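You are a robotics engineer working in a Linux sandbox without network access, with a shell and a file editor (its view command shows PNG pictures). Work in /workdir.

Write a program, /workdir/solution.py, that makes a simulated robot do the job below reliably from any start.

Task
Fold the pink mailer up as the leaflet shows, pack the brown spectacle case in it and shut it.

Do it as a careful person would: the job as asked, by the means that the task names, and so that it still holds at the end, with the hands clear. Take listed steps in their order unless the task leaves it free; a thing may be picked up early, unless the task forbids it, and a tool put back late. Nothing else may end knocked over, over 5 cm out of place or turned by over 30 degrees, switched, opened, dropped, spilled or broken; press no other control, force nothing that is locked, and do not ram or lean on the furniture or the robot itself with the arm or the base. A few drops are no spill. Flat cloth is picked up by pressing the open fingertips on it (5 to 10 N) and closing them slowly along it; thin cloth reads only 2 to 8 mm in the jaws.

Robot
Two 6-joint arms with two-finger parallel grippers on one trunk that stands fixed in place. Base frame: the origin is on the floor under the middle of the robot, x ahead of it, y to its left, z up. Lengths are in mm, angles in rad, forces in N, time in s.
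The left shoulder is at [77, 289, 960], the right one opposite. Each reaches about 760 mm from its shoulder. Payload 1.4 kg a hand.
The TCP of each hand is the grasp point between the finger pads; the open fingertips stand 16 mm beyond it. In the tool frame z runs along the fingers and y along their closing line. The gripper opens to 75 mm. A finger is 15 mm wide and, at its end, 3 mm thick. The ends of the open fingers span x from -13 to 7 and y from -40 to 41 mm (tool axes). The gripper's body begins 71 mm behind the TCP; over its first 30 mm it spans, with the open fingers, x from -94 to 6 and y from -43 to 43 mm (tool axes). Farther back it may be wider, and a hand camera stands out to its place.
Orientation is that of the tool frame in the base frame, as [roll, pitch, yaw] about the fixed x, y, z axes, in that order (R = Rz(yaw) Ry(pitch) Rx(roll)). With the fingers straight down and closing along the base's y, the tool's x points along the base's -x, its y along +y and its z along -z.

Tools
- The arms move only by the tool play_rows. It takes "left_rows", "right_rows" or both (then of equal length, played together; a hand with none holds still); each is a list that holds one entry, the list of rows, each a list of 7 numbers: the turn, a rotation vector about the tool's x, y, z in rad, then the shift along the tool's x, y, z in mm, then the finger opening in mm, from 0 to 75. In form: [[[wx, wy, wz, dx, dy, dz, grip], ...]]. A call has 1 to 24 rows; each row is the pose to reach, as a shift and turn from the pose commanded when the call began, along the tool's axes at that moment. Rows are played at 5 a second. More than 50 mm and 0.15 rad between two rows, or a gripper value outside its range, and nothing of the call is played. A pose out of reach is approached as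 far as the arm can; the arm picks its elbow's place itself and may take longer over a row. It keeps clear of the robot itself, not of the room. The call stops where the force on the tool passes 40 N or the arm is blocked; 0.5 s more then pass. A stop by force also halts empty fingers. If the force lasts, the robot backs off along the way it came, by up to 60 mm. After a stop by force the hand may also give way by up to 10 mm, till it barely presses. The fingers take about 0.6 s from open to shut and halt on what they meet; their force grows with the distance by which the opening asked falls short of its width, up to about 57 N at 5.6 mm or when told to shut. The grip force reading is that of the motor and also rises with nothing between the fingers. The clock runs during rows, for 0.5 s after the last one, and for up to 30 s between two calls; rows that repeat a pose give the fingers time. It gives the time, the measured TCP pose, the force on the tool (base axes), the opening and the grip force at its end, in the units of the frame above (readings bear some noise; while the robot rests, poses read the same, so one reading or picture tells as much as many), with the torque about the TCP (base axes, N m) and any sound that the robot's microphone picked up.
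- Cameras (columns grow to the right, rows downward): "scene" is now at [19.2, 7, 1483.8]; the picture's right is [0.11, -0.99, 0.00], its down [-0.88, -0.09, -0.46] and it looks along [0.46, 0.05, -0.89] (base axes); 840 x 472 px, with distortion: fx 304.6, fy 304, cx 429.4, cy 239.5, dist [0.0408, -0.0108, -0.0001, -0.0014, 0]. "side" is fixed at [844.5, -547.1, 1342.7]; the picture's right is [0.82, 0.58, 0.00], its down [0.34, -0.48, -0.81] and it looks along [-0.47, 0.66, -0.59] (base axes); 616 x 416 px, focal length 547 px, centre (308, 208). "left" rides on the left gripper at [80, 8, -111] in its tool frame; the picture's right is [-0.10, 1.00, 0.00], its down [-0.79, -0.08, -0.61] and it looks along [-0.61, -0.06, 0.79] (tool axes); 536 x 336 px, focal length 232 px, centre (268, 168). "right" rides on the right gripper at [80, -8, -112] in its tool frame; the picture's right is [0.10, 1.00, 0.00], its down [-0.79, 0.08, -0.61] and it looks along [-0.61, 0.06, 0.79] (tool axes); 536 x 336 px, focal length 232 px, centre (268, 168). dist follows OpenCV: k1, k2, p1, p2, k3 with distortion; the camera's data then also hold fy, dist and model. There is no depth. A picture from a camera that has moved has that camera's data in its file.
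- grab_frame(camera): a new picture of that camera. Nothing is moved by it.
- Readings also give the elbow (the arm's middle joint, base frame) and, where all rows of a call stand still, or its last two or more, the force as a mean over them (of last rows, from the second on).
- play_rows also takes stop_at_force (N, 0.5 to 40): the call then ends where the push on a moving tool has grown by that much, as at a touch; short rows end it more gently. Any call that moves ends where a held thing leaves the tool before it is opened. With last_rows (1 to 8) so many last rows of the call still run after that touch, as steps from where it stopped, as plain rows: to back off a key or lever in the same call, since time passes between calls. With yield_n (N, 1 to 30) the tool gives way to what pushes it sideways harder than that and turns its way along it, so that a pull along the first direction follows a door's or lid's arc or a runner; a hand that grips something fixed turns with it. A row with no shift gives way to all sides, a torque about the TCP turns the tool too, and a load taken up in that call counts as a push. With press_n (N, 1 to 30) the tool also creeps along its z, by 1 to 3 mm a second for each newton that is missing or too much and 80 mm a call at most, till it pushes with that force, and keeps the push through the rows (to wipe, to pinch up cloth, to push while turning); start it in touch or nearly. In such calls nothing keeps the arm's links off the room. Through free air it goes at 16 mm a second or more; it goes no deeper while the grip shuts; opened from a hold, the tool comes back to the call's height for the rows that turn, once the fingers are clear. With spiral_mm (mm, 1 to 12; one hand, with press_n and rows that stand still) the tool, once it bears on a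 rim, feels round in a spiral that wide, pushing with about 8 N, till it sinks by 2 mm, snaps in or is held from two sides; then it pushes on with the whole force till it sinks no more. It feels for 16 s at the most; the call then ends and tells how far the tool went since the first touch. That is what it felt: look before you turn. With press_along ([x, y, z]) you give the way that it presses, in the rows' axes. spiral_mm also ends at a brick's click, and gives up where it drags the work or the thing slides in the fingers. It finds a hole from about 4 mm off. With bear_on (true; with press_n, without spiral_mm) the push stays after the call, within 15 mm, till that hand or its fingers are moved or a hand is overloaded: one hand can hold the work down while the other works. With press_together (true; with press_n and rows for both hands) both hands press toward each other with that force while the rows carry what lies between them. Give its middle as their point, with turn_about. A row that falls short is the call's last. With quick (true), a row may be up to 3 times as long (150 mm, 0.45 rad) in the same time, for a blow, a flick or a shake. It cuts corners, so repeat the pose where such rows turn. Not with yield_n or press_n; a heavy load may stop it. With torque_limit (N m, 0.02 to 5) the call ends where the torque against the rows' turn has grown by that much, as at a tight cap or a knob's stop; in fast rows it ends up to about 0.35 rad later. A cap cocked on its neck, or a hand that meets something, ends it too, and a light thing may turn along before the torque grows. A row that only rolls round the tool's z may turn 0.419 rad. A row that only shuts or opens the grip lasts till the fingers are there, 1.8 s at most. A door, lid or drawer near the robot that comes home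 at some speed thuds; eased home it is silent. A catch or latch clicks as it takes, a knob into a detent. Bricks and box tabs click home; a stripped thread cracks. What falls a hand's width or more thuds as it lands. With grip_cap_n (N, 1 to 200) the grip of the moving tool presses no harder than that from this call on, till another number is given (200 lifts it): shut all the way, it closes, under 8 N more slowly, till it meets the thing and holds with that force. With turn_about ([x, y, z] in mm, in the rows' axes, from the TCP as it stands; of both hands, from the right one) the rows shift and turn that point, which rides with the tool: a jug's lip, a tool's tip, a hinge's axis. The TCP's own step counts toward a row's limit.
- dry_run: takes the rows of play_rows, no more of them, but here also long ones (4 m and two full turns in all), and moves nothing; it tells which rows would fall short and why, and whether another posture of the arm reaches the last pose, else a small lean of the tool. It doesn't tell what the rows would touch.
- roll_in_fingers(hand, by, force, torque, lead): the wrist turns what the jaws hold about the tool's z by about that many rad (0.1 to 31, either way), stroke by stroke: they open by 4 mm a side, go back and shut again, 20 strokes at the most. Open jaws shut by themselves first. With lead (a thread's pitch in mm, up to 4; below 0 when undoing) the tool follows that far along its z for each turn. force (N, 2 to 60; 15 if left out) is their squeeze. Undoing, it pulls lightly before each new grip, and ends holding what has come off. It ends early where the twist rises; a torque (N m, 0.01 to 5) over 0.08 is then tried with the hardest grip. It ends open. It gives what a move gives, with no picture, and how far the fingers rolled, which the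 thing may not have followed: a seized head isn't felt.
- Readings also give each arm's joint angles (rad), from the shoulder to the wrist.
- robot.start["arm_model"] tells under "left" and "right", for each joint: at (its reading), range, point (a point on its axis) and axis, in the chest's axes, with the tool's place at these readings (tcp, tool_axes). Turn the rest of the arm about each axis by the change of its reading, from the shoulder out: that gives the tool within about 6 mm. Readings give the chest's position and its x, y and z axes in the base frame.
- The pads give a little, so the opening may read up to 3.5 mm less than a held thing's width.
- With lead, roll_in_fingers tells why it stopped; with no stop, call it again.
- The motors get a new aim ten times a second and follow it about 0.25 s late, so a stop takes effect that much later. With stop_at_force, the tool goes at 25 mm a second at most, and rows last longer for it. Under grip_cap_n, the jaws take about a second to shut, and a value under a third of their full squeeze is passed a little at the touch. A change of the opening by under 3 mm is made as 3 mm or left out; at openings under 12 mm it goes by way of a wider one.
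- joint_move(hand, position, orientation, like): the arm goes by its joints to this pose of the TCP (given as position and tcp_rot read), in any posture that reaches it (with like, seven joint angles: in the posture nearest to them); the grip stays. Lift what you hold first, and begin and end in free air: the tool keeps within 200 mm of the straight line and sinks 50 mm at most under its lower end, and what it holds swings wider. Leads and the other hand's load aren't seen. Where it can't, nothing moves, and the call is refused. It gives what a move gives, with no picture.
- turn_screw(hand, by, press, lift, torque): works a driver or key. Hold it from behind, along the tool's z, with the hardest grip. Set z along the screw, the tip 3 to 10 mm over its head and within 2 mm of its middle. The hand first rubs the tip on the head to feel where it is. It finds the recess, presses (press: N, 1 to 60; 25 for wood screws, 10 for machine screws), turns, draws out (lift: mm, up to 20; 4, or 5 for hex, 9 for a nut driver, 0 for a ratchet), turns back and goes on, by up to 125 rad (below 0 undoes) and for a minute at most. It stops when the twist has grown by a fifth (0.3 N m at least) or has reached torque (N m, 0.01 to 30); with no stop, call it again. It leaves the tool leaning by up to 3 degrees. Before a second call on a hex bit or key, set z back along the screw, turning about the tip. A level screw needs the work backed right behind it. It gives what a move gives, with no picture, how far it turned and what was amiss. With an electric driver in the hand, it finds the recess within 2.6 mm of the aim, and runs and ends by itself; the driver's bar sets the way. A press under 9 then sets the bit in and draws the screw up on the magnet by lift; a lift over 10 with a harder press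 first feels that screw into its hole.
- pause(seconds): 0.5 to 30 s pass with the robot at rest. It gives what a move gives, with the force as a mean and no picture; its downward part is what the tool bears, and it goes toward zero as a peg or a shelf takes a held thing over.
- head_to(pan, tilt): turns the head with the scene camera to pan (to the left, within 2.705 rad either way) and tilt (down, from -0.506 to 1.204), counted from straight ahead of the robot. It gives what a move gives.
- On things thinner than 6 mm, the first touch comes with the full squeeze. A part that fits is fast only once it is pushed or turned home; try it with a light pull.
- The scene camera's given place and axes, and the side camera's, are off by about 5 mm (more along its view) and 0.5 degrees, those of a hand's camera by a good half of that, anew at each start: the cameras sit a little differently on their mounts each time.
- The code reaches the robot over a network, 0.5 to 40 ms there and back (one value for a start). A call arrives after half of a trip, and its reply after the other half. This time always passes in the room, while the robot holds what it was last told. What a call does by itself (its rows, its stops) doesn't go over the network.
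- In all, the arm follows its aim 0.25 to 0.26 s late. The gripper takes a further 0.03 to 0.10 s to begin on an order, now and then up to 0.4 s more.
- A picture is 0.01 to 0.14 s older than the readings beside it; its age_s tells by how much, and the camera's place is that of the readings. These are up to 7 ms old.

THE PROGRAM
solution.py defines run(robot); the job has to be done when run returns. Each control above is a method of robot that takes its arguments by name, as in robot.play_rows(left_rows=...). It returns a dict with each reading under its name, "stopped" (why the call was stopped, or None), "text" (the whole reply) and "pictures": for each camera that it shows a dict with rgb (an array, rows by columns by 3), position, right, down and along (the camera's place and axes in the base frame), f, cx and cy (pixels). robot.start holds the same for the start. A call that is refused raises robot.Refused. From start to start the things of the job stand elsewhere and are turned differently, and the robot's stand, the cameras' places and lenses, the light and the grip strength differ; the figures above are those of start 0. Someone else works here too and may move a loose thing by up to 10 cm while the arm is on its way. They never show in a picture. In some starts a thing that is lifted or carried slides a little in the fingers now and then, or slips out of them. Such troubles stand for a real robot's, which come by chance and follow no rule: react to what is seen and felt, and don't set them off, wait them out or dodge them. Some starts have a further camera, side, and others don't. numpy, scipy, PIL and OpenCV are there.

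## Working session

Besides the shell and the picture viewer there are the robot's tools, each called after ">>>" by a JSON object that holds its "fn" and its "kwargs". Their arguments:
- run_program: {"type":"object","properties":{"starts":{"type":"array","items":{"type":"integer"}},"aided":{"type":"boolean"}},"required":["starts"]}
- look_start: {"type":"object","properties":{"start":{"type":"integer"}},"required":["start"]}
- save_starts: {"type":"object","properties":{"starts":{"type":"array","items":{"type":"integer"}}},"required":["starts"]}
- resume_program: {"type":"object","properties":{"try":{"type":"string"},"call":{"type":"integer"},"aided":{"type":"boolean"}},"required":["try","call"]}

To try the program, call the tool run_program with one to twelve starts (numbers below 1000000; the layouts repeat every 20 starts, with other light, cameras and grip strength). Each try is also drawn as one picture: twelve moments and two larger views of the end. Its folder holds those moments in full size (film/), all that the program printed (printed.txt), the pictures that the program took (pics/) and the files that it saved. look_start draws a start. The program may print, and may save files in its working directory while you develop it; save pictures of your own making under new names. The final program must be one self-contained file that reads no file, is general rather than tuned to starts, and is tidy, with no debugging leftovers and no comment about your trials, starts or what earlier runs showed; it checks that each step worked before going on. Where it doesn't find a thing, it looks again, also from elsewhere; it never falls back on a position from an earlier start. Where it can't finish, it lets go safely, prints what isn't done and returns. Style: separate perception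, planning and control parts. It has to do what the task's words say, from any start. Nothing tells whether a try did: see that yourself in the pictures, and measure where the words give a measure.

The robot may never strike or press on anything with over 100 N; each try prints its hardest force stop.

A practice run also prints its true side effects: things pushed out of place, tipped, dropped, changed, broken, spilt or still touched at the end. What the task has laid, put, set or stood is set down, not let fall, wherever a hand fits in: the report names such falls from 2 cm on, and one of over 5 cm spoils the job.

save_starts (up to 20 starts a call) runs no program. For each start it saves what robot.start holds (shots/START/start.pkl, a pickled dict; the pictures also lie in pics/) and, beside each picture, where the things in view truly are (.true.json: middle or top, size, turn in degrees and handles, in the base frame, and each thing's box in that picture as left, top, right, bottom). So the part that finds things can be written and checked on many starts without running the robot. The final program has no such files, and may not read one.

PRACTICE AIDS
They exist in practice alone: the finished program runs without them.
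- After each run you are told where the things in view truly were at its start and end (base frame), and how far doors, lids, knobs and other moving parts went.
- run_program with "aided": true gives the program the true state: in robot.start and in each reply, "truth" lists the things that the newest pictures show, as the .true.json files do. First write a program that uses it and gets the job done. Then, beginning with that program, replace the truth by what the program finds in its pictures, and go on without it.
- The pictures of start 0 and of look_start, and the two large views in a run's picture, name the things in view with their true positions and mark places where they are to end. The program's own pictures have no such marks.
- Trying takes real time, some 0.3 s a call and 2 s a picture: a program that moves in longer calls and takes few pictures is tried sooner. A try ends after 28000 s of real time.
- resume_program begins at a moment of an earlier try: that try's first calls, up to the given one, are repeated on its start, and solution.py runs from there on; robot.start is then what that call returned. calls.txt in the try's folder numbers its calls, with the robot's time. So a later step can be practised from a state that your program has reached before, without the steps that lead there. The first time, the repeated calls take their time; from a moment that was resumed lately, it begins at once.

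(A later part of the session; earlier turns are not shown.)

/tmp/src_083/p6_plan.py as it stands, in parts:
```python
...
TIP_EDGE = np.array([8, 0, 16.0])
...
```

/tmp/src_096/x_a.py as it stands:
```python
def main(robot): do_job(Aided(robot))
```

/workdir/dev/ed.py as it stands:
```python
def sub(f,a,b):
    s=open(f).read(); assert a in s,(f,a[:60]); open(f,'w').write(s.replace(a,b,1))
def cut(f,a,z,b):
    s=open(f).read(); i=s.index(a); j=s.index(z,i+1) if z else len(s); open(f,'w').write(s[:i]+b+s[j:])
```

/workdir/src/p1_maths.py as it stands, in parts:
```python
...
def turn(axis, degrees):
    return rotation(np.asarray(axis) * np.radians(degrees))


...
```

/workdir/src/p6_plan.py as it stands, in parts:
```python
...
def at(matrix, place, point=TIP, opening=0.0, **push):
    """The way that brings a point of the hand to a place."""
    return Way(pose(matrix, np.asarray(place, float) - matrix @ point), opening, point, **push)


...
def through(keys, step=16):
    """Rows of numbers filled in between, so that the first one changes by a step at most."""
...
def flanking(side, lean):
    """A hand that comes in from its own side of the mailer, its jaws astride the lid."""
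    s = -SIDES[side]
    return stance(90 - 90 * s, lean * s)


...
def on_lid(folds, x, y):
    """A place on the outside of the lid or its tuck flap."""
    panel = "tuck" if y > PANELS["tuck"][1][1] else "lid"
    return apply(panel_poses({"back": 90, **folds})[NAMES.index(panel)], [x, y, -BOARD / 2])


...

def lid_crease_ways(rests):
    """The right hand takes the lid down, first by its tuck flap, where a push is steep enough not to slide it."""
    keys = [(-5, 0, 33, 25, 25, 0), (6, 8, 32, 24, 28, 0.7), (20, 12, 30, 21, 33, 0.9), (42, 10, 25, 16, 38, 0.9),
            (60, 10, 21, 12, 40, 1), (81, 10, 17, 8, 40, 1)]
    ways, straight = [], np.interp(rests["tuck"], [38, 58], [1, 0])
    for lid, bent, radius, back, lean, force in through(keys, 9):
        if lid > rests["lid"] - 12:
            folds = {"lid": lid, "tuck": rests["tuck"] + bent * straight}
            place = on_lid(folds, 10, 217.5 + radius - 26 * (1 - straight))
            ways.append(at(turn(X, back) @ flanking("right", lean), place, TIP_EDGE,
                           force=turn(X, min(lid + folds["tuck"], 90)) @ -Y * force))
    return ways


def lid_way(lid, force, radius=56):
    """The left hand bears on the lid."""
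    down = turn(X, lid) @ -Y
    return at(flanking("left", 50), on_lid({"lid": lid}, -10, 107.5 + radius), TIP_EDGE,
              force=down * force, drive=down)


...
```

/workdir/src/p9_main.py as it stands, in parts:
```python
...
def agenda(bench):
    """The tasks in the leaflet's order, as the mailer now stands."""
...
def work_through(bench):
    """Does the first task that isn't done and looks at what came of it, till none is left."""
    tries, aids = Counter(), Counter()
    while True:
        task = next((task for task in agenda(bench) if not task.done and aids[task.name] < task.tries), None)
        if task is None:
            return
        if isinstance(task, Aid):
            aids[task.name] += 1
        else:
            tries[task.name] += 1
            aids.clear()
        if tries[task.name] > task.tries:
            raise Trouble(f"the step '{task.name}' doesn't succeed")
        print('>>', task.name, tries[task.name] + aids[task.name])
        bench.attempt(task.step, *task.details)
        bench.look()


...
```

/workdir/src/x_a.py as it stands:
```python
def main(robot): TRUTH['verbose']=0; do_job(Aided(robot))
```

>>> {"fn": "resume_program", "kwargs": {"try": "124_start40", "call": 661, "aided": true}}

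```text
start 40: the program ran to its end; ended at 1175 s after 34 calls; force stops 0; side effects: none; picture: runs/130_start40/film.png
truly, at the start (base frame, mm): pink mailer middle [401.0, 27.0, 741.0], turned -80.0 degrees; brown spectacle case middle [606.0, -123.0, 756.0], turned -175.0 degrees; pink mailer inside top [405.0, 28.0, 743.0], turned -80.0 degrees; pink mailer right front ear middle [342.0, -105.0, 741.0], turned to -0.0 degrees (shut 90.0, open 0.0); pink mailer right inner wall middle [433.0, -151.0, 741.0], turned to 0.0 degrees (shut 90.0, open 0.0); pink mailer right wall top middle [428.0, -123.0, 741.0], turned to 0.0 degrees (shut 90.0, open 0.0); pink mailer right outer wall middle [423.0, -95.0, 741.0], turned to -0.0 degrees (shut 90.0, open 0.0); pink mailer left front ear middle [301.0, 131.0, 741.0], turned to -0.0 degrees (shut 90.0, open 0.0); pink mailer right back ear middle [501.0, -77.0, 741.0], turned to 0.0 degrees (shut 90.0, open 0.0); pink mailer front wall middle [321.0, 13.0, 741.0], turned to 0.0 degrees (shut 90.0, open 0.0); pink mailer left outer wall middle [380.0, 149.0, 741.0], turned to -0.0 degrees (shut 90.0, open 0.0); pink mailer left wall top middle [375.0, 178.0, 741.0], turned to 0.0 degrees (shut 90.0, open 0.0); pink mailer left inner wall middle [370.0, 206.0, 741.0], turned to 0.0 degrees (shut 90.0, open 0.0); pink mailer back wall middle [482.0, 41.0, 741.0], turned to -0.0 degrees (shut 90.0, open 0.0); pink mailer right lid wing middle [581.0, -48.0, 741.0], turned to 0.0 degrees (shut 90.0, open 0.0); pink mailer left back ear middle [460.0, 159.0, 741.0], turned to 0.0 degrees (shut 90.0, open 0.0)
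truly, at the end (base frame, mm): pink mailer middle [350.0, -14.0, 741.0], turned -63.0 degrees; brown spectacle case middle [377.0, -6.0, 759.0], turned -63.0 degrees; pink mailer inside top [354.0, -12.0, 743.0], turned -63.0 degrees; pink mailer left lid wing middle [314.0, 63.0, 820.0], turned to 95.4 degrees (shut 90.0, open 0.0); pink mailer tuck flap middle [313.0, -33.0, 863.0], turned to 66.1 degrees (shut 90.0, open 0.0); pink mailer right lid wing middle [391.0, -89.0, 820.0], turned to 95.7 degrees (shut 90.0, open 0.0); pink mailer left wall top middle [307.0, 71.0, 792.0], turned to 91.0 degrees (shut 90.0, open 0.0); pink mailer lid middle [366.0, -7.0, 832.0], turned to 43.0 degrees (shut 90.0, open 0.0); pink mailer right wall top middle [393.0, -99.0, 793.0], turned to 76.2 degrees (shut 90.0, open 0.0); pink mailer left outer wall middle [306.0, 74.0, 767.0], turned to 89.5 degrees (shut 90.0, open 0.0); pink mailer left inner wall middle [309.0, 67.0, 767.0], turned to 88.2 degrees (shut 90.0, open 0.0); pink mailer right outer wall middle [395.0, -102.0, 767.0], turned to 89.6 degrees (shut 90.0, open 0.0); pink mailer right inner wall middle [392.0, -96.0, 769.0], turned to 102.7 degrees (shut 90.0, open 0.0); pink mailer front wall middle [300.0, -40.0, 767.0], turned to 89.9 degrees (shut 90.0, open 0.0); pink mailer back wall middle [400.0, 11.0, 767.0], turned to 91.3 degrees (shut 90.0, open 0.0)
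truly, parts that move: pink mailer right front ear turns from 90 (shut) to 0 (open) degrees: -0 at the start, -0 to -0 on the way, -0 at the end; pink mailer right inner wall turns from 90 (shut) to 0 (open) degrees: 0 at the start, 0 to 102.7 on the way, 102.7 at the end; pink mailer right wall top turns from 90 (shut) to 0 (open) degrees: 0 at the start, 0 to 76.2 on the way, 76.2 at the end; pink mailer right outer wall turns from 90 (shut) to 0 (open) degrees: -0 at the start, -0 to 89.6 on the way, 89.6 at the end; pink mailer left front ear turns from 90 (shut) to 0 (open) degrees: -0 at the start, -0 to -0 on the way, -0 at the end; pink mailer right back ear turns from 90 (shut) to 0 (open) degrees: 0 at the start, 0 to 0 on the way, 0 at the end; pink mailer front wall turns from 90 (shut) to 0 (open) degrees: 0 at the start, 0 to 89.9 on the way, 89.9 at the end; pink mailer left outer wall turns from 90 (shut) to 0 (open) degrees: -0 at the start, -0 to 89.5 on the way, 89.5 at the end
```

```bash
cd /workdir; cut -c1-150 runs/130*/out.txt
```

```text
resumed /workdir/runs/124_start40/s25.pkl
w       r tip [9 15 155] err [-1 -2 -2] rot 0 f [1 1 1] w0/0N box [0 -1 -1] RO=90 lid=22 tuck=62
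w       r tip [10 0 145] err [0 -5 -6] rot 1 f [-1 2 1] w0/0N box [0 -1 -1] lid=28
w       r tip [10 -14 135] err [0 -11 -5] rot 2 f [0 -2 4] w0/0N box [0 -1 -1] lid=37 tuck=66
  ~~ box [2, 1, 5] call 668 crease2 | bench.move("right", [w], step=8); rep(bench, 'right', 'w', TIP_EDGE)
w       r tip [10 -21 121] err [0 -12 -7] rot 3 f [0 -2 4] w0/0N box [1 0 5] lid=47
  ~~ box [0, 0, 7] call 669 crease2 | bench.move("right", [w], step=8); rep(bench, 'right', 'w', TIP_EDGE)
w       r tip [10 -27 106] err [0 -11 -7] rot 3 f [0 -1 3] w0/0N box [1 -1 12] lid=57
  ~~ box [3, 1, 17] call 670 crease2 | bench.move("right", [w], step=8); rep(bench, 'right', 'w', TIP_EDGE)
w       r tip [11 -34 88] err [1 -15 -10] rot 4 f [-1 0 2] w0/0N box [4 0 29] lid=50 tuck=82
w       r tip [11 -33 79] err [1 -9 -9] rot 2 f [0 0 1] w0/0N box [4 0 29] lid=28 tuck=69
w       r tip [13 -37 70] err [3 -10 -8] rot 2 f [0 2 0] w0/0N box [4 0 29] 
w       r tip [14 -40 59] err [4 -10 -9] rot 3 f [0 0 1] w0/0N box [4 0 29] tuck=74
LOOK26 call 678 t1149 at 344,-16,-63 moved [4 0 30] vs [0 1 1] 0.79 front=90 back=91 lid=23 tuck=66 LO=89 LT=91 LI=88 LFE=90 LBE=90 LW=95 RO=90 RT=76 
packed [5 28 19] 0 seen [4 12 -10]
w       r tip [10 19 154] err [0 -1 -2] rot 0 f [0 -1 1] w0/12N box [0 -1 -1] lid=23 tuck=66
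w       r tip [12 1 141] err [2 -7 -8] rot 2 f [0 2 1] w0/12N box [0 -1 -1] lid=31
w       r tip [11 -13 129] err [1 -12 -8] rot 3 f [0 -1 4] w0/12N box [0 -2 2] lid=42
  ~~ box [0, -2, 8] call 685 crease2 | bench.move("right", [w], step=8); rep(bench, 'right', 'w', TIP_EDGE)
w       r tip [11 -20 117] err [1 -13 -8] rot 3 f [0 -1 3] w0/12N box [0 -3 7] lid=51
  ~~ box [0, 0, 5] call 686 crease2 | bench.move("right", [w], step=8); rep(bench, 'right', 'w', TIP_EDGE)
w       r tip [10 -26 101] err [0 -14 -8] rot 3 f [-1 -3 4] w0/12N box [0 -2 12] lid=61
  ~~ box [1, -1, 8] call 687 crease2 | bench.move("right", [w], step=8); rep(bench, 'right', 'w', TIP_EDGE)
w       r tip [10 -24 88] err [0 -10 -6] rot 3 f [0 -2 2] w0/12N box [1 -3 20] lid=68
w       r tip [10 -27 80] err [0 -9 -5] rot 2 f [0 0 2] w0/12N box [1 -3 20] lid=72
w       r tip [10 -30 70] err [0 -8 -6] rot 2 f [-1 0 1] w0/12N box [1 -3 20] lid=78
w       r tip [10 -31 62] err [0 -7 -4] rot 1 f [0 -2 2] w0/12N box [1 -3 20] lid=82
LOOK27 call 695 t1175 at 361,-5,-62 moved [1 -2 20] vs [0 1 0] 0.81 front=90 back=91 lid=43 tuck=66 LO=90 LT=91 LI=88 LFE=90 LBE=90 LW=95 RO=90 RT=76 
```

```bash
cd /workdir/src; python3 - <<'E'
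exec(open('/workdir/dev/ed.py').read())
cut('p6_plan.py','def lid_crease_ways','def lid_way(','''def lid_crease_ways(rests):
    """The right hand takes the lid down where a push is steep enough not to slide the mailer.

    That is on the tuck flap while the lid stands upright, and on its own edge if it leans already.
    """
    keys = [(-5, 0, 33, 25, 25, 0), (6, 8, 32, 24, 28, 0.7), (20, 12, 30, 21, 33, 0.9), (42, 10, 25, 16, 38, 0.9),
            (60, 10, 21, 12, 40, 1), (81, 10, 17, 8, 40, 1)]
    ways, leaning = [], rests["lid"] > 18
    for lid, bent, radius, back, lean, force in through(keys, 9):
        folds = {"lid": lid, "tuck": rests["tuck"] + bent}
        push = turn(X, min(lid + folds["tuck"], 90)) @ -Y * force
        if leaning:
            radius, push = np.interp(lid - rests["lid"], [2, 37], [-1, -26]), -Z * 3 * (lid > rests["lid"] + 2)
        if lid > rests["lid"] - (7 if leaning else 12):
            ways.append(at(turn(X, back) @ flanking("right", lean), on_lid(folds, 10, 217.5 + radius), TIP_EDGE,
                           force=push))
    return ways


''')
sub('p9_main.py','''        task = next((task for task in agenda(bench) if not task.done and aids[task.name] < task.tries), None)
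''','''        due = (task for task in agenda(bench) if not task.done)
        task = next((task for task in due if not isinstance(task, Aid) or aids[task.name] < task.tries), None)
''')
E
./mk x_a.py; mkdir -p ../dev/bak131; cp p*.py ../dev/bak131
```

```text
(no output)
```

>>> {"fn": "run_program", "kwargs": {"starts": [53,54,56,57,58,59,60,61,62,64,66,69], "aided": true}}

```text
start 53: the program ran to its end; ended at 1190 s after 678 calls; force stops 0; side effects: none; picture: runs/131_start53/film.png
truly, at the start (base frame, mm): pink mailer middle [273.0, 143.0, 741.0], turned -55.0 degrees; brown spectacle case middle [574.0, -26.0, 756.0], turned -160.0 degrees; pink mailer inside top [276.0, 145.0, 743.0], turned -55.0 degrees; pink mailer left back ear middle [269.0, 287.0, 741.0], turned to 0.0 degrees (shut 90.0, open 0.0); pink mailer left lid wing middle [345.0, 324.0, 741.0], turned to 0.0 degrees (shut 90.0, open 0.0); pink mailer left outer wall middle [201.0, 244.0, 741.0], turned to -0.0 degrees (shut 90.0, open 0.0); pink mailer back wall middle [340.0, 190.0, 741.0], turned to -0.0 degrees (shut 90.0, open 0.0); pink mailer left wall top middle [184.0, 267.0, 741.0], turned to 0.0 degrees (shut 90.0, open 0.0); pink mailer lid middle [405.0, 237.0, 741.0], turned to -0.0 degrees (shut 90.0, open 0.0); pink mailer left inner wall middle [168.0, 290.0, 741.0], turned to 0.0 degrees (shut 90.0, open 0.0); pink mailer left front ear middle [138.0, 193.0, 741.0], turned to -0.0 degrees (shut 90.0, open 0.0); pink mailer tuck flap middle [468.0, 281.0, 741.0], turned to -0.0 degrees (shut 90.0, open 0.0); pink mailer front wall middle [206.0, 95.0, 741.0], turned to 0.0 degrees (shut 90.0, open 0.0); pink mailer right back ear middle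 [408.0, 92.0, 741.0], turned to 0.0 degrees (shut 90.0, open 0.0); pink mailer right lid wing middle [468.0, 152.0, 741.0], turned to 0.0 degrees (shut 90.0, open 0.0); pink mailer right outer wall middle [345.0, 42.0, 741.0], turned to -0.0 degrees (shut 90.0, open 0.0)
truly, at the end (base frame, mm): pink mailer middle [382.0, -11.0, 741.0], turned -88.0 degrees; brown spectacle case middle [387.0, -13.0, 759.0], turned -86.0 degrees; pink mailer inside top [386.0, -11.0, 743.0], turned -88.0 degrees; pink mailer left wall top middle [379.0, 84.0, 793.0], turned to 87.4 degrees (shut 90.0, open 0.0); pink mailer right wall top middle [385.0, -106.0, 793.0], turned to 80.2 degrees (shut 90.0, open 0.0); pink mailer left front ear middle [346.0, 83.0, 766.0], turned to 89.5 degrees (shut 90.0, open 0.0); pink mailer right front ear middle [353.0, -107.0, 766.0], turned to 89.5 degrees (shut 90.0, open 0.0); pink mailer left outer wall middle [378.0, 88.0, 767.0], turned to 89.4 degrees (shut 90.0, open 0.0); leaflet middle [607.0, 365.0, 873.0], turned -53.0 degrees; pink mailer left inner wall middle [379.0, 80.0, 768.0], turned to 91.8 degrees (shut 90.0, open 0.0); pink mailer right outer wall middle [385.0, -109.0, 767.0], turned to 89.5 degrees (shut 90.0, open 0.0); pink mailer left lid wing middle [379.0, 74.0, 772.0], turned to 97.2 degrees (shut 90.0, open 0.0); pink mailer right inner wall middle [385.0, -102.0, 769.0], turned to 98.9 degrees (shut 90.0, open 0.0); pink mailer right lid wing middle [384.0, -96.0, 772.0], turned to 95.7 degrees (shut 90.0, open 0.0); pink mailer left back ear middle [410.0, 85.0, 765.0], turned to 89.5 degrees (shut 90.0, open 0.0); pink mailer right back ear middle [416.0, -105.0, 765.0], turned to 89.5 degrees (shut 90.0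, open 0.0)
truly, parts that move: pink mailer left back ear turns from 90 (shut) to 0 (open) degrees: 0 at the start, -24.8 to 155.8 on the way, 89.5 at the end; pink mailer left lid wing turns from 90 (shut) to 0 (open) degrees: 0 at the start, 0 to 172 on the way, 97.2 at the end; pink mailer left outer wall turns from 90 (shut) to 0 (open) degrees: -0 at the start, -5.6 to 90.5 on the way, 89.4 at the end; pink mailer back wall turns from 90 (shut) to 0 (open) degrees: -0 at the start, -0.1 to 145.5 on the way, 91.4 at the end; pink mailer left wall top turns from 90 (shut) to 0 (open) degrees: 0 at the start, -0.6 to 98.7 on the way, 87.4 at the end; pink mailer lid turns from 90 (shut) to 0 (open) degrees: -0 at the start, -5.5 to 91.1 on the way, 91 at the end; pink mailer left inner wall turns from 90 (shut) to 0 (open) degrees: 0 at the start, -0.1 to 108.3 on the way, 91.8 at the end; pink mailer left front ear turns from 90 (shut) to 0 (open) degrees: -0 at the start, -70.1 to 172 on the way, 89.5 at the end

start 54: the program ran to its end; ended at 1132 s after 649 calls; force stops 0; side effects: none; picture: runs/131_start54/film.png
truly, at the start (base frame, mm): pink mailer middle [319.0, 26.0, 741.0], turned -57.0 degrees; brown spectacle case middle [522.0, -162.0, 756.0], turned 66.0 degrees; pink mailer inside top [322.0, 28.0, 743.0], turned -57.0 degrees; pink mailer left back ear middle [320.0, 170.0, 741.0], turned to 0.0 degrees (shut 90.0, open 0.0); pink mailer left outer wall middle [251.0, 129.0, 741.0], turned to -0.0 degrees (shut 90.0, open 0.0); pink mailer left wall top middle [235.0, 154.0, 741.0], turned to 0.0 degrees (shut 90.0, open 0.0); pink mailer back wall middle [387.0, 71.0, 741.0], turned to -0.0 degrees (shut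 90.0, open 0.0); pink mailer left inner wall middle [219.0, 177.0, 741.0], turned to 0.0 degrees (shut 90.0, open 0.0); pink mailer left lid wing middle [398.0, 204.0, 741.0], turned to 0.0 degrees (shut 90.0, open 0.0); pink mailer left front ear middle [186.0, 81.0, 741.0], turned to -0.0 degrees (shut 90.0, open 0.0); pink mailer lid middle [454.0, 115.0, 741.0], turned to -0.0 degrees (shut 90.0, open 0.0); pink mailer front wall middle [250.0, -19.0, 741.0], turned to 0.0 degrees (shut 90.0, open 0.0); pink mailer tuck flap middle [519.0, 157.0, 741.0], turned to -0.0 degrees (shut 90.0, open 0.0); pink mailer right back ear middle [452.0, -30.0, 741.0], turned to 0.0 degrees (shut 90.0, open 0.0); pink mailer right outer wall middle [387.0, -78.0, 741.0], turned to -0.0 degrees (shut 90.0, open 0.0); pink mailer right lid wing middle [514.0, 28.0, 741.0], turned to 0.0 degrees (shut 90.0, open 0.0)
truly, at the end (base frame, mm): pink mailer middle [411.0, -12.0, 741.0], turned -89.0 degrees; brown spectacle case middle [417.0, -13.0, 759.0], turned 93.0 degrees; pink mailer inside top [415.0, -12.0, 743.0], turned -89.0 degrees; leaflet middle [605.0, 357.0, 873.0], turned -40.0 degrees; pink mailer left wall top middle [409.0, 83.0, 793.0], turned to 87.5 degrees (shut 90.0, open 0.0); pink mailer right wall top middle [413.0, -107.0, 793.0], turned to 76.7 degrees (shut 90.0, open 0.0); pink mailer right front ear middle [380.0, -107.0, 766.0], turned to 89.5 degrees (shut 90.0, open 0.0); pink mailer left front ear middle [377.0, 83.0, 766.0], turned to 89.5 degrees (shut 90.0, open 0.0); pink mailer left outer wall middle [409.0, 87.0, 767.0], turned to 89.4 degrees (shut 90.0, open 0.0); pink mailer right outer wall middle [413.0, -110.0, 767.0], turned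 to 89.6 degrees (shut 90.0, open 0.0); pink mailer left inner wall middle [410.0, 80.0, 768.0], turned to 91.7 degrees (shut 90.0, open 0.0); pink mailer right inner wall middle [413.0, -103.0, 769.0], turned to 102.3 degrees (shut 90.0, open 0.0); pink mailer left lid wing middle [409.0, 71.0, 772.0], turned to 101.7 degrees (shut 90.0, open 0.0); pink mailer right lid wing middle [412.0, -95.0, 772.0], turned to 101.4 degrees (shut 90.0, open 0.0); pink mailer left back ear middle [441.0, 84.0, 765.0], turned to 89.5 degrees (shut 90.0, open 0.0); pink mailer right back ear middle [444.0, -106.0, 765.0], turned to 89.5 degrees (shut 90.0, open 0.0)
truly, parts that move: pink mailer left back ear turns from 90 (shut) to 0 (open) degrees: 0 at the start, -18.4 to 159.1 on the way, 89.5 at the end; pink mailer left outer wall turns from 90 (shut) to 0 (open) degrees: -0 at the start, -5.4 to 90.5 on the way, 89.4 at the end; pink mailer left wall top turns from 90 (shut) to 0 (open) degrees: 0 at the start, -0.1 to 102.7 on the way, 87.5 at the end; pink mailer back wall turns from 90 (shut) to 0 (open) degrees: -0 at the start, -0.1 to 143.1 on the way, 91.3 at the end; pink mailer left inner wall turns from 90 (shut) to 0 (open) degrees: 0 at the start, -2.2 to 107.2 on the way, 91.7 at the end; pink mailer left lid wing turns from 90 (shut) to 0 (open) degrees: 0 at the start, 0 to 172 on the way, 101.7 at the end; pink mailer left front ear turns from 90 (shut) to 0 (open) degrees: -0 at the start, -76.5 to 164.9 on the way, 89.5 at the end; pink mailer lid turns from 90 (shut) to 0 (open) degrees: -0 at the start, -2.6 to 91.1 on the way, 91.1 at the end

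start 56: the program ran to its end; ended at 1236 s after 710 calls; force stops 0; side effects: none; picture: runs/131_start56/film.png
truly, at the start (base frame, mm): pink mailer middle [252.0, 124.0, 741.0], turned -47.0 degrees; brown spectacle case middle [535.0, 34.0, 756.0], turned -141.0 degrees; pink mailer inside top [255.0, 127.0, 743.0], turned -47.0 degrees; pink mailer left lid wing middle [300.0, 313.0, 741.0], turned to 0.0 degrees (shut 90.0, open 0.0); pink mailer left back ear middle [230.0, 267.0, 741.0], turned to 0.0 degrees (shut 90.0, open 0.0); pink mailer lid middle [371.0, 235.0, 741.0], turned to -0.0 degrees (shut 90.0, open 0.0); pink mailer back wall middle [312.0, 180.0, 741.0], turned to -0.0 degrees (shut 90.0, open 0.0); pink mailer left outer wall middle [167.0, 215.0, 741.0], turned to -0.0 degrees (shut 90.0, open 0.0); pink mailer left wall top middle [148.0, 236.0, 741.0], turned to 0.0 degrees (shut 90.0, open 0.0); pink mailer left inner wall middle [129.0, 257.0, 741.0], turned to 0.0 degrees (shut 90.0, open 0.0); pink mailer tuck flap middle [427.0, 287.0, 741.0], turned to -0.0 degrees (shut 90.0, open 0.0); pink mailer left front ear middle [111.0, 157.0, 741.0], turned to -0.0 degrees (shut 90.0, open 0.0); pink mailer right lid wing middle [444.0, 159.0, 741.0], turned to 0.0 degrees (shut 90.0, open 0.0); pink mailer right back ear middle [392.0, 92.0, 741.0], turned to 0.0 degrees (shut 90.0, open 0.0); pink mailer front wall middle [192.0, 69.0, 741.0], turned to 0.0 degrees (shut 90.0, open 0.0); leaflet middle [576.0, 379.0, 873.0], turned -47.0 degrees
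truly, at the end (base frame, mm): pink mailer middle [398.0, 6.0, 741.0], turned -85.0 degrees; brown spectacle case middle [401.0, 8.0, 759.0], turned -82.0 degrees; pink mailer inside top [402.0, 7.0, 743.0], turned -85.0 degrees; leaflet middle [576.0, 379.0, 873.0], turned -47.0 degrees; pink mailer left wall top middle [391.0, 101.0, 793.0], turned to 90.5 degrees (shut 90.0, open 0.0); pink mailer left front ear middle [358.0, 99.0, 766.0], turned to 89.5 degrees (shut 90.0, open 0.0); pink mailer right wall top middle [406.0, -88.0, 793.0], turned to 81.5 degrees (shut 90.0, open 0.0); pink mailer right front ear middle [374.0, -91.0, 766.0], turned to 89.5 degrees (shut 90.0, open 0.0); pink mailer left outer wall middle [390.0, 105.0, 767.0], turned to 89.4 degrees (shut 90.0, open 0.0); pink mailer left inner wall middle [391.0, 98.0, 767.0], turned to 88.7 degrees (shut 90.0, open 0.0); pink mailer left lid wing middle [391.0, 91.0, 772.0], turned to 95.5 degrees (shut 90.0, open 0.0); pink mailer right outer wall middle [406.0, -92.0, 767.0], turned to 89.5 degrees (shut 90.0, open 0.0); pink mailer right inner wall middle [406.0, -85.0, 768.0], turned to 98.0 degrees (shut 90.0, open 0.0); pink mailer left back ear middle [422.0, 104.0, 765.0], turned to 89.5 degrees (shut 90.0, open 0.0); pink mailer right lid wing middle [405.0, -77.0, 772.0], turned to 101.9 degrees (shut 90.0, open 0.0); pink mailer right back ear middle [437.0, -86.0, 765.0], turned to 89.5 degrees (shut 90.0, open 0.0)
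truly, parts that move: pink mailer left lid wing turns from 90 (shut) to 0 (open) degrees: 0 at the start, -0.5 to 172 on the way, 95.5 at the end; pink mailer left back ear turns from 90 (shut) to 0 (open) degrees: 0 at the start, -19.9 to 157.5 on the way, 89.5 at the end; pink mailer lid turns from 90 (shut) to 0 (open) degrees: -0 at the start, -4 to 91.1 on the way, 91.1 at the end; pink mailer back wall turns from 90 (shut) to 0 (open) degrees: -0 at the start, -0.1 to 143.6 on the way, 91.3 at the end; pink mailer left outer wall turns from 90 (shut) to 0 (open) degrees: -0 at the start, -6.5 to 90.5 on the way, 89.4 at the end; pink mailer left wall top turns from 90 (shut) to 0 (open) degrees: 0 at the start, -0.5 to 98.6 on the way, 90.5 at the end; pink mailer left inner wall turns from 90 (shut) to 0 (open) degrees: 0 at the start, -0.1 to 107.2 on the way, 88.7 at the end; pink mailer tuck flap turns from 90 (shut) to 0 (open) degrees: -0 at the start, -0 to 117.8 on the way, 88.4 at the end

start 57: the program ran to its end; ended at 1193 s after 674 calls; force stops 0; side effects: none; picture: runs/131_start57/film.png
truly, at the start (base frame, mm): pink mailer middle [371.0, 5.0, 741.0], turned -69.0 degrees; brown spectacle case middle [553.0, -136.0, 756.0], turned 60.0 degrees; pink mailer inside top [375.0, 7.0, 743.0], turned -69.0 degrees; pink mailer left front ear middle [253.0, 88.0, 741.0], turned to -0.0 degrees (shut 90.0, open 0.0); pink mailer left outer wall middle [327.0, 121.0, 741.0], turned to -0.0 degrees (shut 90.0, open 0.0); pink mailer front wall middle [295.0, -24.0, 741.0], turned to 0.0 degrees (shut 90.0, open 0.0); pink mailer left wall top middle [317.0, 148.0, 741.0], turned to 0.0 degrees (shut 90.0, open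 0.0); pink mailer left inner wall middle [306.0, 174.0, 741.0], turned to 0.0 degrees (shut 90.0, open 0.0); pink mailer left back ear middle [404.0, 146.0, 741.0], turned to 0.0 degrees (shut 90.0, open 0.0); pink mailer back wall middle [448.0, 35.0, 741.0], turned to -0.0 degrees (shut 90.0, open 0.0); pink mailer right front ear middle [339.0, -135.0, 741.0], turned to -0.0 degrees (shut 90.0, open 0.0); pink mailer right outer wall middle [416.0, -110.0, 741.0], turned to -0.0 degrees (shut 90.0, open 0.0); pink mailer left lid wing middle [487.0, 162.0, 741.0], turned to 0.0 degrees (shut 90.0, open 0.0); pink mailer lid middle [523.0, 64.0, 741.0], turned to -0.0 degrees (shut 90.0, open 0.0); pink mailer right wall top middle [426.0, -137.0, 741.0], turned to 0.0 degrees (shut 90.0, open 0.0); pink mailer right back ear middle [489.0, -77.0, 741.0], turned to 0.0 degrees (shut 90.0, open 0.0)
truly, at the end (base frame, mm): pink mailer middle [405.0, 14.0, 741.0], turned -84.0 degrees; brown spectacle case middle [409.0, 14.0, 759.0], turned 100.0 degrees; pink mailer inside top [409.0, 14.0, 743.0], turned -84.0 degrees; pink mailer left wall top middle [395.0, 108.0, 793.0], turned to 89.5 degrees (shut 90.0, open 0.0); pink mailer right wall top middle [415.0, -81.0, 793.0], turned to 79.2 degrees (shut 90.0, open 0.0); pink mailer left front ear middle [363.0, 105.0, 766.0], turned to 89.5 degrees (shut 90.0, open 0.0); pink mailer right front ear middle [383.0, -84.0, 766.0], turned to 89.5 degrees (shut 90.0, open 0.0); pink mailer left outer wall middle [394.0, 112.0, 767.0], turned to 89.4 degrees (shut 90.0, open 0.0); pink mailer left inner wall middle [395.0, 105.0, 768.0], turned to 89.7 degrees (shut 90.0, open 0.0); pink mailer right outer wall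 middle [416.0, -84.0, 767.0], turned to 89.6 degrees (shut 90.0, open 0.0); pink mailer left lid wing middle [396.0, 98.0, 772.0], turned to 96.6 degrees (shut 90.0, open 0.0); pink mailer right inner wall middle [415.0, -77.0, 769.0], turned to 99.8 degrees (shut 90.0, open 0.0); pink mailer right lid wing middle [414.0, -71.0, 772.0], turned to 96.5 degrees (shut 90.0, open 0.0); pink mailer left back ear middle [426.0, 112.0, 765.0], turned to 89.5 degrees (shut 90.0, open 0.0); pink mailer right back ear middle [446.0, -77.0, 765.0], turned to 89.5 degrees (shut 90.0, open 0.0); leaflet middle [637.0, 326.0, 873.0], turned -38.0 degrees
truly, parts that move: pink mailer left front ear turns from 90 (shut) to 0 (open) degrees: -0 at the start, -74.6 to 171.7 on the way, 89.5 at the end; pink mailer left outer wall turns from 90 (shut) to 0 (open) degrees: -0 at the start, -5.9 to 90.5 on the way, 89.4 at the end; pink mailer front wall turns from 90 (shut) to 0 (open) degrees: 0 at the start, 0 to 159.9 on the way, 89.1 at the end; pink mailer left wall top turns from 90 (shut) to 0 (open) degrees: 0 at the start, -0.5 to 97.2 on the way, 89.5 at the end; pink mailer left inner wall turns from 90 (shut) to 0 (open) degrees: 0 at the start, 0 to 104.5 on the way, 89.7 at the end; pink mailer left back ear turns from 90 (shut) to 0 (open) degrees: 0 at the start, -16.7 to 155.2 on the way, 89.5 at the end; pink mailer back wall turns from 90 (shut) to 0 (open) degrees: -0 at the start, -0.1 to 142.5 on the way, 91.4 at the end; pink mailer right front ear turns from 90 (shut) to 0 (open) degrees: -0 at the start, -74.6 to 152.6 on the way, 89.5 at the end

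start 58: the program ran to its end; ended at 1143 s after 650 calls; force stops 0; side effects: none; picture: runs/131_start58/film.png
truly, at the start (base frame, mm): pink mailer middle [421.0, -32.0, 741.0], turned -55.0 degrees; brown spectacle case middle [726.0, -75.0, 756.0], turned 23.0 degrees; pink mailer inside top [424.0, -30.0, 743.0], turned -55.0 degrees; pink mailer left inner wall middle [317.0, 117.0, 741.0], turned to 0.0 degrees (shut 90.0, open 0.0); pink mailer left wall top middle [333.0, 93.0, 741.0], turned to 0.0 degrees (shut 90.0, open 0.0); pink mailer left outer wall middle [350.0, 70.0, 741.0], turned to -0.0 degrees (shut 90.0, open 0.0); pink mailer right front ear middle [423.0, -176.0, 741.0], turned to -0.0 degrees (shut 90.0, open 0.0); pink mailer front wall middle [354.0, -79.0, 741.0], turned to -0.0 degrees (shut 90.0, open 0.0); pink mailer left front ear middle [286.0, 20.0, 741.0], turned to -0.0 degrees (shut 90.0, open 0.0); pink mailer left back ear middle [419.0, 112.0, 741.0], turned to 0.0 degrees (shut 90.0, open 0.0); pink mailer right outer wall middle [492.0, -134.0, 741.0], turned to -0.0 degrees (shut 90.0, open 0.0); pink mailer right wall top middle [509.0, -157.0, 741.0], turned to 0.0 degrees (shut 90.0, open 0.0); pink mailer right inner wall middle [525.0, -180.0, 741.0], turned to 0.0 degrees (shut 90.0, open 0.0); pink mailer left lid wing middle [495.0, 148.0, 741.0], turned to 0.0 degrees (shut 90.0, open 0.0); pink mailer back wall middle [488.0, 15.0, 741.0], turned to -0.0 degrees (shut 90.0, open 0.0); pink mailer right back ear middle [556.0, -84.0, 741.0], turned to 0.0 degrees (shut 90.0, open 0.0)
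truly, at the end (base frame, mm): pink mailer middle [411.0, 20.0, 741.0], turned -82.0 degrees; brown spectacle case middle [417.0, 23.0, 759.0], turned 103.0 degrees; pink mailer inside top [415.0, 21.0, 743.0], turned -82.0 degrees; pink mailer left wall top middle [398.0, 115.0, 793.0], turned to 90.3 degrees (shut 90.0, open 0.0); pink mailer left front ear middle [366.0, 110.0, 766.0], turned to 89.5 degrees (shut 90.0, open 0.0); pink mailer left outer wall middle [397.0, 118.0, 767.0], turned to 89.4 degrees (shut 90.0, open 0.0); pink mailer right wall top middle [425.0, -74.0, 793.0], turned to 78.3 degrees (shut 90.0, open 0.0); pink mailer right front ear middle [393.0, -78.0, 766.0], turned to 89.5 degrees (shut 90.0, open 0.0); pink mailer left inner wall middle [398.0, 111.0, 767.0], turned to 88.9 degrees (shut 90.0, open 0.0); pink mailer left lid wing middle [399.0, 104.0, 772.0], turned to 96.7 degrees (shut 90.0, open 0.0); pink mailer left back ear middle [429.0, 119.0, 765.0], turned to 89.5 degrees (shut 90.0, open 0.0); pink mailer right outer wall middle [425.0, -77.0, 767.0], turned to 89.6 degrees (shut 90.0, open 0.0); pink mailer right inner wall middle [424.0, -70.0, 769.0], turned to 100.7 degrees (shut 90.0, open 0.0); pink mailer right lid wing middle [423.0, -62.0, 772.0], turned to 101.7 degrees (shut 90.0, open 0.0); pink mailer right back ear middle [456.0, -69.0, 765.0], turned to 89.5 degrees (shut 90.0, open 0.0); pink mailer front wall middle [355.0, 12.0, 767.0], turned to 89.1 degrees (shut 90.0, open 0.0)
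truly, parts that move: pink mailer left inner wall turns from 90 (shut) to 0 (open) degrees: 0 at the start, -0.1 to 100.1 on the way, 88.9 at the end; pink mailer left wall top turns from 90 (shut) to 0 (open) degrees: 0 at the start, -0.5 to 99.1 on the way, 90.3 at the end; pink mailer left outer wall turns from 90 (shut) to 0 (open) degrees: -0 at the start, -2 to 90.7 on the way, 89.4 at the end; pink mailer right front ear turns from 90 (shut) to 0 (open) degrees: -0 at the start, -76.1 to 149.9 on the way, 89.5 at the end; pink mailer front wall turns from 90 (shut) to 0 (open) degrees: -0 at the start, -0 to 160.3 on the way, 89.1 at the end; pink mailer left front ear turns from 90 (shut) to 0 (open) degrees: -0 at the start, -76.1 to 163 on the way, 89.5 at the end; pink mailer left back ear turns from 90 (shut) to 0 (open) degrees: 0 at the start, -19.3 to 156.7 on the way, 89.5 at the end; pink mailer right outer wall turns from 90 (shut) to 0 (open) degrees: -0 at the start, -0.1 to 90.6 on the way, 89.6 at the end

start 59: the program ran to its end; ended at 1174 s after 682 calls; force stops 0; side effects: none; picture: runs/131_start59/film.png
truly, at the start (base frame, mm): pink mailer middle [254.0, 58.0, 741.0], turned -42.0 degrees; brown spectacle case middle [520.0, -126.0, 756.0], turned -69.0 degrees; pink mailer inside top [257.0, 61.0, 743.0], turned -42.0 degrees; pink mailer back wall middle [308.0, 120.0, 741.0], turned to -0.0 degrees (shut 90.0, open 0.0); pink mailer lid middle [362.0, 180.0, 741.0], turned to 0.0 degrees (shut 90.0, open 0.0); pink mailer right back ear middle [397.0, 39.0, 741.0], turned to 0.0 degrees (shut 90.0, open 0.0); pink mailer left back ear middle [218.0, 198.0, 741.0], turned to 0.0 degrees (shut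 90.0, open 0.0); pink mailer right lid wing middle [442.0, 111.0, 741.0], turned to 0.0 degrees (shut 90.0, open 0.0); pink mailer left lid wing middle [284.0, 251.0, 741.0], turned to 0.0 degrees (shut 90.0, open 0.0); pink mailer right outer wall middle [347.0, -24.0, 741.0], turned to 0.0 degrees (shut 90.0, open 0.0); pink mailer left outer wall middle [161.0, 140.0, 741.0], turned to -0.0 degrees (shut 90.0, open 0.0); pink mailer tuck flap middle [413.0, 237.0, 741.0], turned to -0.0 degrees (shut 90.0, open 0.0); pink mailer front wall middle [200.0, -3.0, 741.0], turned to -0.0 degrees (shut 90.0, open 0.0); pink mailer right wall top middle [368.0, -43.0, 741.0], turned to 0.0 degrees (shut 90.0, open 0.0); pink mailer left wall top middle [139.0, 159.0, 741.0], turned to 0.0 degrees (shut 90.0, open 0.0); pink mailer right inner wall middle [390.0, -62.0, 741.0], turned to 0.0 degrees (shut 90.0, open 0.0)
truly, at the end (base frame, mm): pink mailer middle [398.0, 2.0, 741.0], turned -84.0 degrees; brown spectacle case middle [401.0, 1.0, 759.0], turned -82.0 degrees; pink mailer inside top [402.0, 3.0, 743.0], turned -84.0 degrees; leaflet middle [492.0, 442.0, 873.0], turned -28.0 degrees; pink mailer left wall top middle [388.0, 97.0, 793.0], turned to 89.0 degrees (shut 90.0, open 0.0); pink mailer right wall top middle [409.0, -93.0, 793.0], turned to 79.5 degrees (shut 90.0, open 0.0); pink mailer right front ear middle [377.0, -96.0, 766.0], turned to 89.5 degrees (shut 90.0, open 0.0); pink mailer left outer wall middle [387.0, 100.0, 767.0], turned to 89.4 degrees (shut 90.0, open 0.0); pink mailer right outer wall middle [409.0, -96.0, 767.0], turned to 89.5 degrees (shut 90.0, open 0.0); pink mailer left inner wall middle [388.0, 93.0, 768.0], turned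 to 90.2 degrees (shut 90.0, open 0.0); pink mailer right inner wall middle [408.0, -89.0, 769.0], turned to 99.6 degrees (shut 90.0, open 0.0); pink mailer left lid wing middle [388.0, 86.0, 772.0], turned to 97.6 degrees (shut 90.0, open 0.0); pink mailer right lid wing middle [407.0, -82.0, 772.0], turned to 97.7 degrees (shut 90.0, open 0.0); pink mailer left back ear middle [419.0, 100.0, 765.0], turned to 89.5 degrees (shut 90.0, open 0.0); pink mailer right back ear middle [440.0, -89.0, 765.0], turned to 89.5 degrees (shut 90.0, open 0.0); pink mailer front wall middle [342.0, -4.0, 767.0], turned to 89.2 degrees (shut 90.0, open 0.0)
truly, parts that move: pink mailer back wall turns from 90 (shut) to 0 (open) degrees: -0 at the start, -0.1 to 144.1 on the way, 91.3 at the end; pink mailer lid turns from 90 (shut) to 0 (open) degrees: 0 at the start, -4.8 to 91.1 on the way, 91.1 at the end; pink mailer right back ear turns from 90 (shut) to 0 (open) degrees: 0 at the start, -7.1 to 155.8 on the way, 89.5 at the end; pink mailer left back ear turns from 90 (shut) to 0 (open) degrees: 0 at the start, -20.8 to 159 on the way, 89.5 at the end; pink mailer right lid wing turns from 90 (shut) to 0 (open) degrees: 0 at the start, 0 to 172 on the way, 97.7 at the end; pink mailer left lid wing turns from 90 (shut) to 0 (open) degrees: 0 at the start, -0.3 to 172 on the way, 97.6 at the end; pink mailer right outer wall turns from 90 (shut) to 0 (open) degrees: 0 at the start, -0.1 to 90.5 on the way, 89.5 at the end; pink mailer left outer wall turns from 90 (shut) to 0 (open) degrees: -0 at the start, -3.9 to 90.5 on the way, 89.4 at the end

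start 60: the program ran to its end; ended at 1127 s after 647 calls; force stops 0; side effects: none; picture: runs/131_start60/film.png
truly, at the start (base frame, mm): pink mailer middle [401.0, 27.0, 741.0], turned -80.0 degrees; brown spectacle case middle [606.0, -123.0, 756.0], turned -175.0 degrees; pink mailer inside top [405.0, 28.0, 743.0], turned -80.0 degrees; pink mailer left front ear middle [301.0, 131.0, 741.0], turned to -0.0 degrees (shut 90.0, open 0.0); pink mailer left outer wall middle [380.0, 149.0, 741.0], turned to -0.0 degrees (shut 90.0, open 0.0); pink mailer left wall top middle [375.0, 178.0, 741.0], turned to 0.0 degrees (shut 90.0, open 0.0); pink mailer left inner wall middle [370.0, 206.0, 741.0], turned to 0.0 degrees (shut 90.0, open 0.0); pink mailer front wall middle [321.0, 13.0, 741.0], turned to 0.0 degrees (shut 90.0, open 0.0); pink mailer right front ear middle [342.0, -104.0, 741.0], turned to -0.0 degrees (shut 90.0, open 0.0); pink mailer left back ear middle [460.0, 159.0, 741.0], turned to 0.0 degrees (shut 90.0, open 0.0); pink mailer right outer wall middle [423.0, -95.0, 741.0], turned to -0.0 degrees (shut 90.0, open 0.0); pink mailer right wall top middle [428.0, -123.0, 741.0], turned to 0.0 degrees (shut 90.0, open 0.0); pink mailer back wall middle [482.0, 42.0, 741.0], turned to -0.0 degrees (shut 90.0, open 0.0); pink mailer right inner wall middle [433.0, -151.0, 741.0], turned to 0.0 degrees (shut 90.0, open 0.0); pink mailer left lid wing middle [544.0, 160.0, 741.0], turned to 0.0 degrees (shut 90.0, open 0.0); pink mailer right back ear middle [501.0, -76.0, 741.0], turned to 0.0 degrees (shut 90.0, open 0.0)
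truly, at the end (base frame, mm): pink mailer middle [404.0, -9.0, 741.0], turned -85.0 degrees; brown spectacle case middle [407.0, -12.0, 759.0], turned -87.0 degrees; pink mailer inside top [408.0, -9.0, 743.0], turned -85.0 degrees; pink mailer left wall top middle [395.0, 86.0, 793.0], turned to 89.4 degrees (shut 90.0, open 0.0); pink mailer left front ear middle [363.0, 83.0, 766.0], turned to 89.5 degrees (shut 90.0, open 0.0); pink mailer left outer wall middle [395.0, 89.0, 767.0], turned to 89.4 degrees (shut 90.0, open 0.0); pink mailer right wall top middle [412.0, -104.0, 793.0], turned to 79.1 degrees (shut 90.0, open 0.0); pink mailer right front ear middle [380.0, -107.0, 766.0], turned to 89.5 degrees (shut 90.0, open 0.0); pink mailer left inner wall middle [396.0, 82.0, 768.0], turned to 89.7 degrees (shut 90.0, open 0.0); pink mailer left lid wing middle [396.0, 75.0, 772.0], turned to 97.3 degrees (shut 90.0, open 0.0); pink mailer right outer wall middle [412.0, -107.0, 767.0], turned to 89.6 degrees (shut 90.0, open 0.0); pink mailer left back ear middle [426.0, 88.0, 765.0], turned to 89.5 degrees (shut 90.0, open 0.0); pink mailer right inner wall middle [412.0, -100.0, 769.0], turned to 100.0 degrees (shut 90.0, open 0.0); pink mailer right lid wing middle [411.0, -94.0, 772.0], turned to 96.2 degrees (shut 90.0, open 0.0); pink mailer right back ear middle [443.0, -101.0, 765.0], turned to 89.5 degrees (shut 90.0, open 0.0); pink mailer front wall middle [347.0, -14.0, 767.0], turned to 89.1 degrees (shut 90.0, open 0.0)
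truly, parts that move: pink mailer left front ear turns from 90 (shut) to 0 (open) degrees: -0 at the start, -76.9 to 168.8 on the way, 89.5 at the end; pink mailer left outer wall turns from 90 (shut) to 0 (open) degrees: -0 at the start, -4.9 to 90.5 on the way, 89.4 at the end; pink mailer left wall top turns from 90 (shut) to 0 (open) degrees: 0 at the start, -0.1 to 99.1 on the way, 89.4 at the end; pink mailer left inner wall turns from 90 (shut) to 0 (open) degrees: 0 at the start, 0 to 104.1 on the way, 89.7 at the end; pink mailer front wall turns from 90 (shut) to 0 (open) degrees: 0 at the start, 0 to 160.5 on the way, 89.1 at the end; pink mailer right front ear turns from 90 (shut) to 0 (open) degrees: -0 at the start, -70.6 to 153.7 on the way, 89.5 at the end; pink mailer left back ear turns from 90 (shut) to 0 (open) degrees: 0 at the start, -17.4 to 157.2 on the way, 89.5 at the end; pink mailer right outer wall turns from 90 (shut) to 0 (open) degrees: -0 at the start, -0.1 to 90.6 on the way, 89.6 at the end

start 61: the program ran to its end; ended at 1138 s after 655 calls; force stops 0; side effects: none; picture: runs/131_start61/film.png
truly, at the start (base frame, mm): pink mailer middle [473.0, 84.0, 741.0], turned -68.0 degrees; brown spectacle case middle [722.0, -30.0, 756.0], turned -129.0 degrees; pink mailer inside top [477.0, 86.0, 743.0], turned -68.0 degrees; pink mailer left front ear middle [354.0, 166.0, 741.0], turned to -0.0 degrees (shut 90.0, open 0.0); pink mailer front wall middle [397.0, 54.0, 741.0], turned to 0.0 degrees (shut 90.0, open 0.0); pink mailer right front ear middle [442.0, -57.0, 741.0], turned to -0.0 degrees (shut 90.0, open 0.0); pink mailer left outer wall middle [428.0, 199.0, 741.0], turned to -0.0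 degrees (shut 90.0, open 0.0); pink mailer left wall top middle [417.0, 226.0, 741.0], turned to 0.0 degrees (shut 90.0, open 0.0); pink mailer left inner wall middle [407.0, 253.0, 741.0], turned to 0.0 degrees (shut 90.0, open 0.0); pink mailer right outer wall middle [519.0, -31.0, 741.0], turned to -0.0 degrees (shut 90.0, open 0.0); pink mailer left back ear middle [504.0, 225.0, 741.0], turned to 0.0 degrees (shut 90.0, open 0.0); pink mailer right wall top middle [529.0, -58.0, 741.0], turned to 0.0 degrees (shut 90.0, open 0.0); pink mailer right inner wall middle [540.0, -84.0, 741.0], turned to 0.0 degrees (shut 90.0, open 0.0); pink mailer back wall middle [550.0, 114.0, 741.0], turned to -0.0 degrees (shut 90.0, open 0.0); pink mailer left lid wing middle [587.0, 242.0, 741.0], turned to 0.0 degrees (shut 90.0, open 0.0); pink mailer right back ear middle [592.0, 3.0, 741.0], turned to 0.0 degrees (shut 90.0, open 0.0)
truly, at the end (base frame, mm): pink mailer middle [410.0, 59.0, 741.0], turned -79.0 degrees; brown spectacle case middle [416.0, 63.0, 759.0], turned -78.0 degrees; pink mailer inside top [414.0, 60.0, 743.0], turned -79.0 degrees; pink mailer left wall top middle [391.0, 152.0, 793.0], turned to 90.0 degrees (shut 90.0, open 0.0); pink mailer left front ear middle [359.0, 146.0, 766.0], turned to 89.5 degrees (shut 90.0, open 0.0); pink mailer left outer wall middle [390.0, 156.0, 767.0], turned to 89.4 degrees (shut 90.0, open 0.0); pink mailer left inner wall middle [392.0, 149.0, 767.0], turned to 89.2 degrees (shut 90.0, open 0.0); pink mailer left lid wing middle [393.0, 143.0, 772.0], turned to 95.7 degrees (shut 90.0, open 0.0); pink mailer left back ear middle [422.0, 159.0, 765.0], turned to 89.5 degrees (shut 90.0, open 0.0);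 pink mailer lid middle [410.0, 59.0, 790.0], turned to 91.1 degrees (shut 90.0, open 0.0); pink mailer front wall middle [354.0, 48.0, 767.0], turned to 89.2 degrees (shut 90.0, open 0.0); pink mailer tuck flap middle [357.0, 48.0, 766.0], turned to 88.4 degrees (shut 90.0, open 0.0); pink mailer right front ear middle [397.0, -40.0, 766.0], turned to 89.5 degrees (shut 90.0, open 0.0); pink mailer back wall middle [465.0, 70.0, 767.0], turned to 91.3 degrees (shut 90.0, open 0.0); pink mailer right wall top middle [428.0, -34.0, 793.0], turned to 77.2 degrees (shut 90.0, open 0.0); pink mailer right outer wall middle [429.0, -37.0, 767.0], turned to 89.6 degrees (shut 90.0, open 0.0)
truly, parts that move: pink mailer left front ear turns from 90 (shut) to 0 (open) degrees: -0 at the start, -75.7 to 172 on the way, 89.5 at the end; pink mailer front wall turns from 90 (shut) to 0 (open) degrees: 0 at the start, 0 to 160.3 on the way, 89.2 at the end; pink mailer right front ear turns from 90 (shut) to 0 (open) degrees: -0 at the start, -75.7 to 157.4 on the way, 89.5 at the end; pink mailer left outer wall turns from 90 (shut) to 0 (open) degrees: -0 at the start, -1.9 to 90.5 on the way, 89.4 at the end; pink mailer left wall top turns from 90 (shut) to 0 (open) degrees: 0 at the start, -0.1 to 98.9 on the way, 90 at the end; pink mailer left inner wall turns from 90 (shut) to 0 (open) degrees: 0 at the start, -0.1 to 108.3 on the way, 89.2 at the end; pink mailer right outer wall turns from 90 (shut) to 0 (open) degrees: -0 at the start, -0.1 to 91 on the way, 89.6 at the end; pink mailer left back ear turns from 90 (shut) to 0 (open) degrees: 0 at the start, -21.5 to 158.8 on the way, 89.5 at the end

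start 62: the program ran to its end; ended at 1173 s after 670 calls; force stops 0; side effects: none; picture: runs/131_start62/film.png
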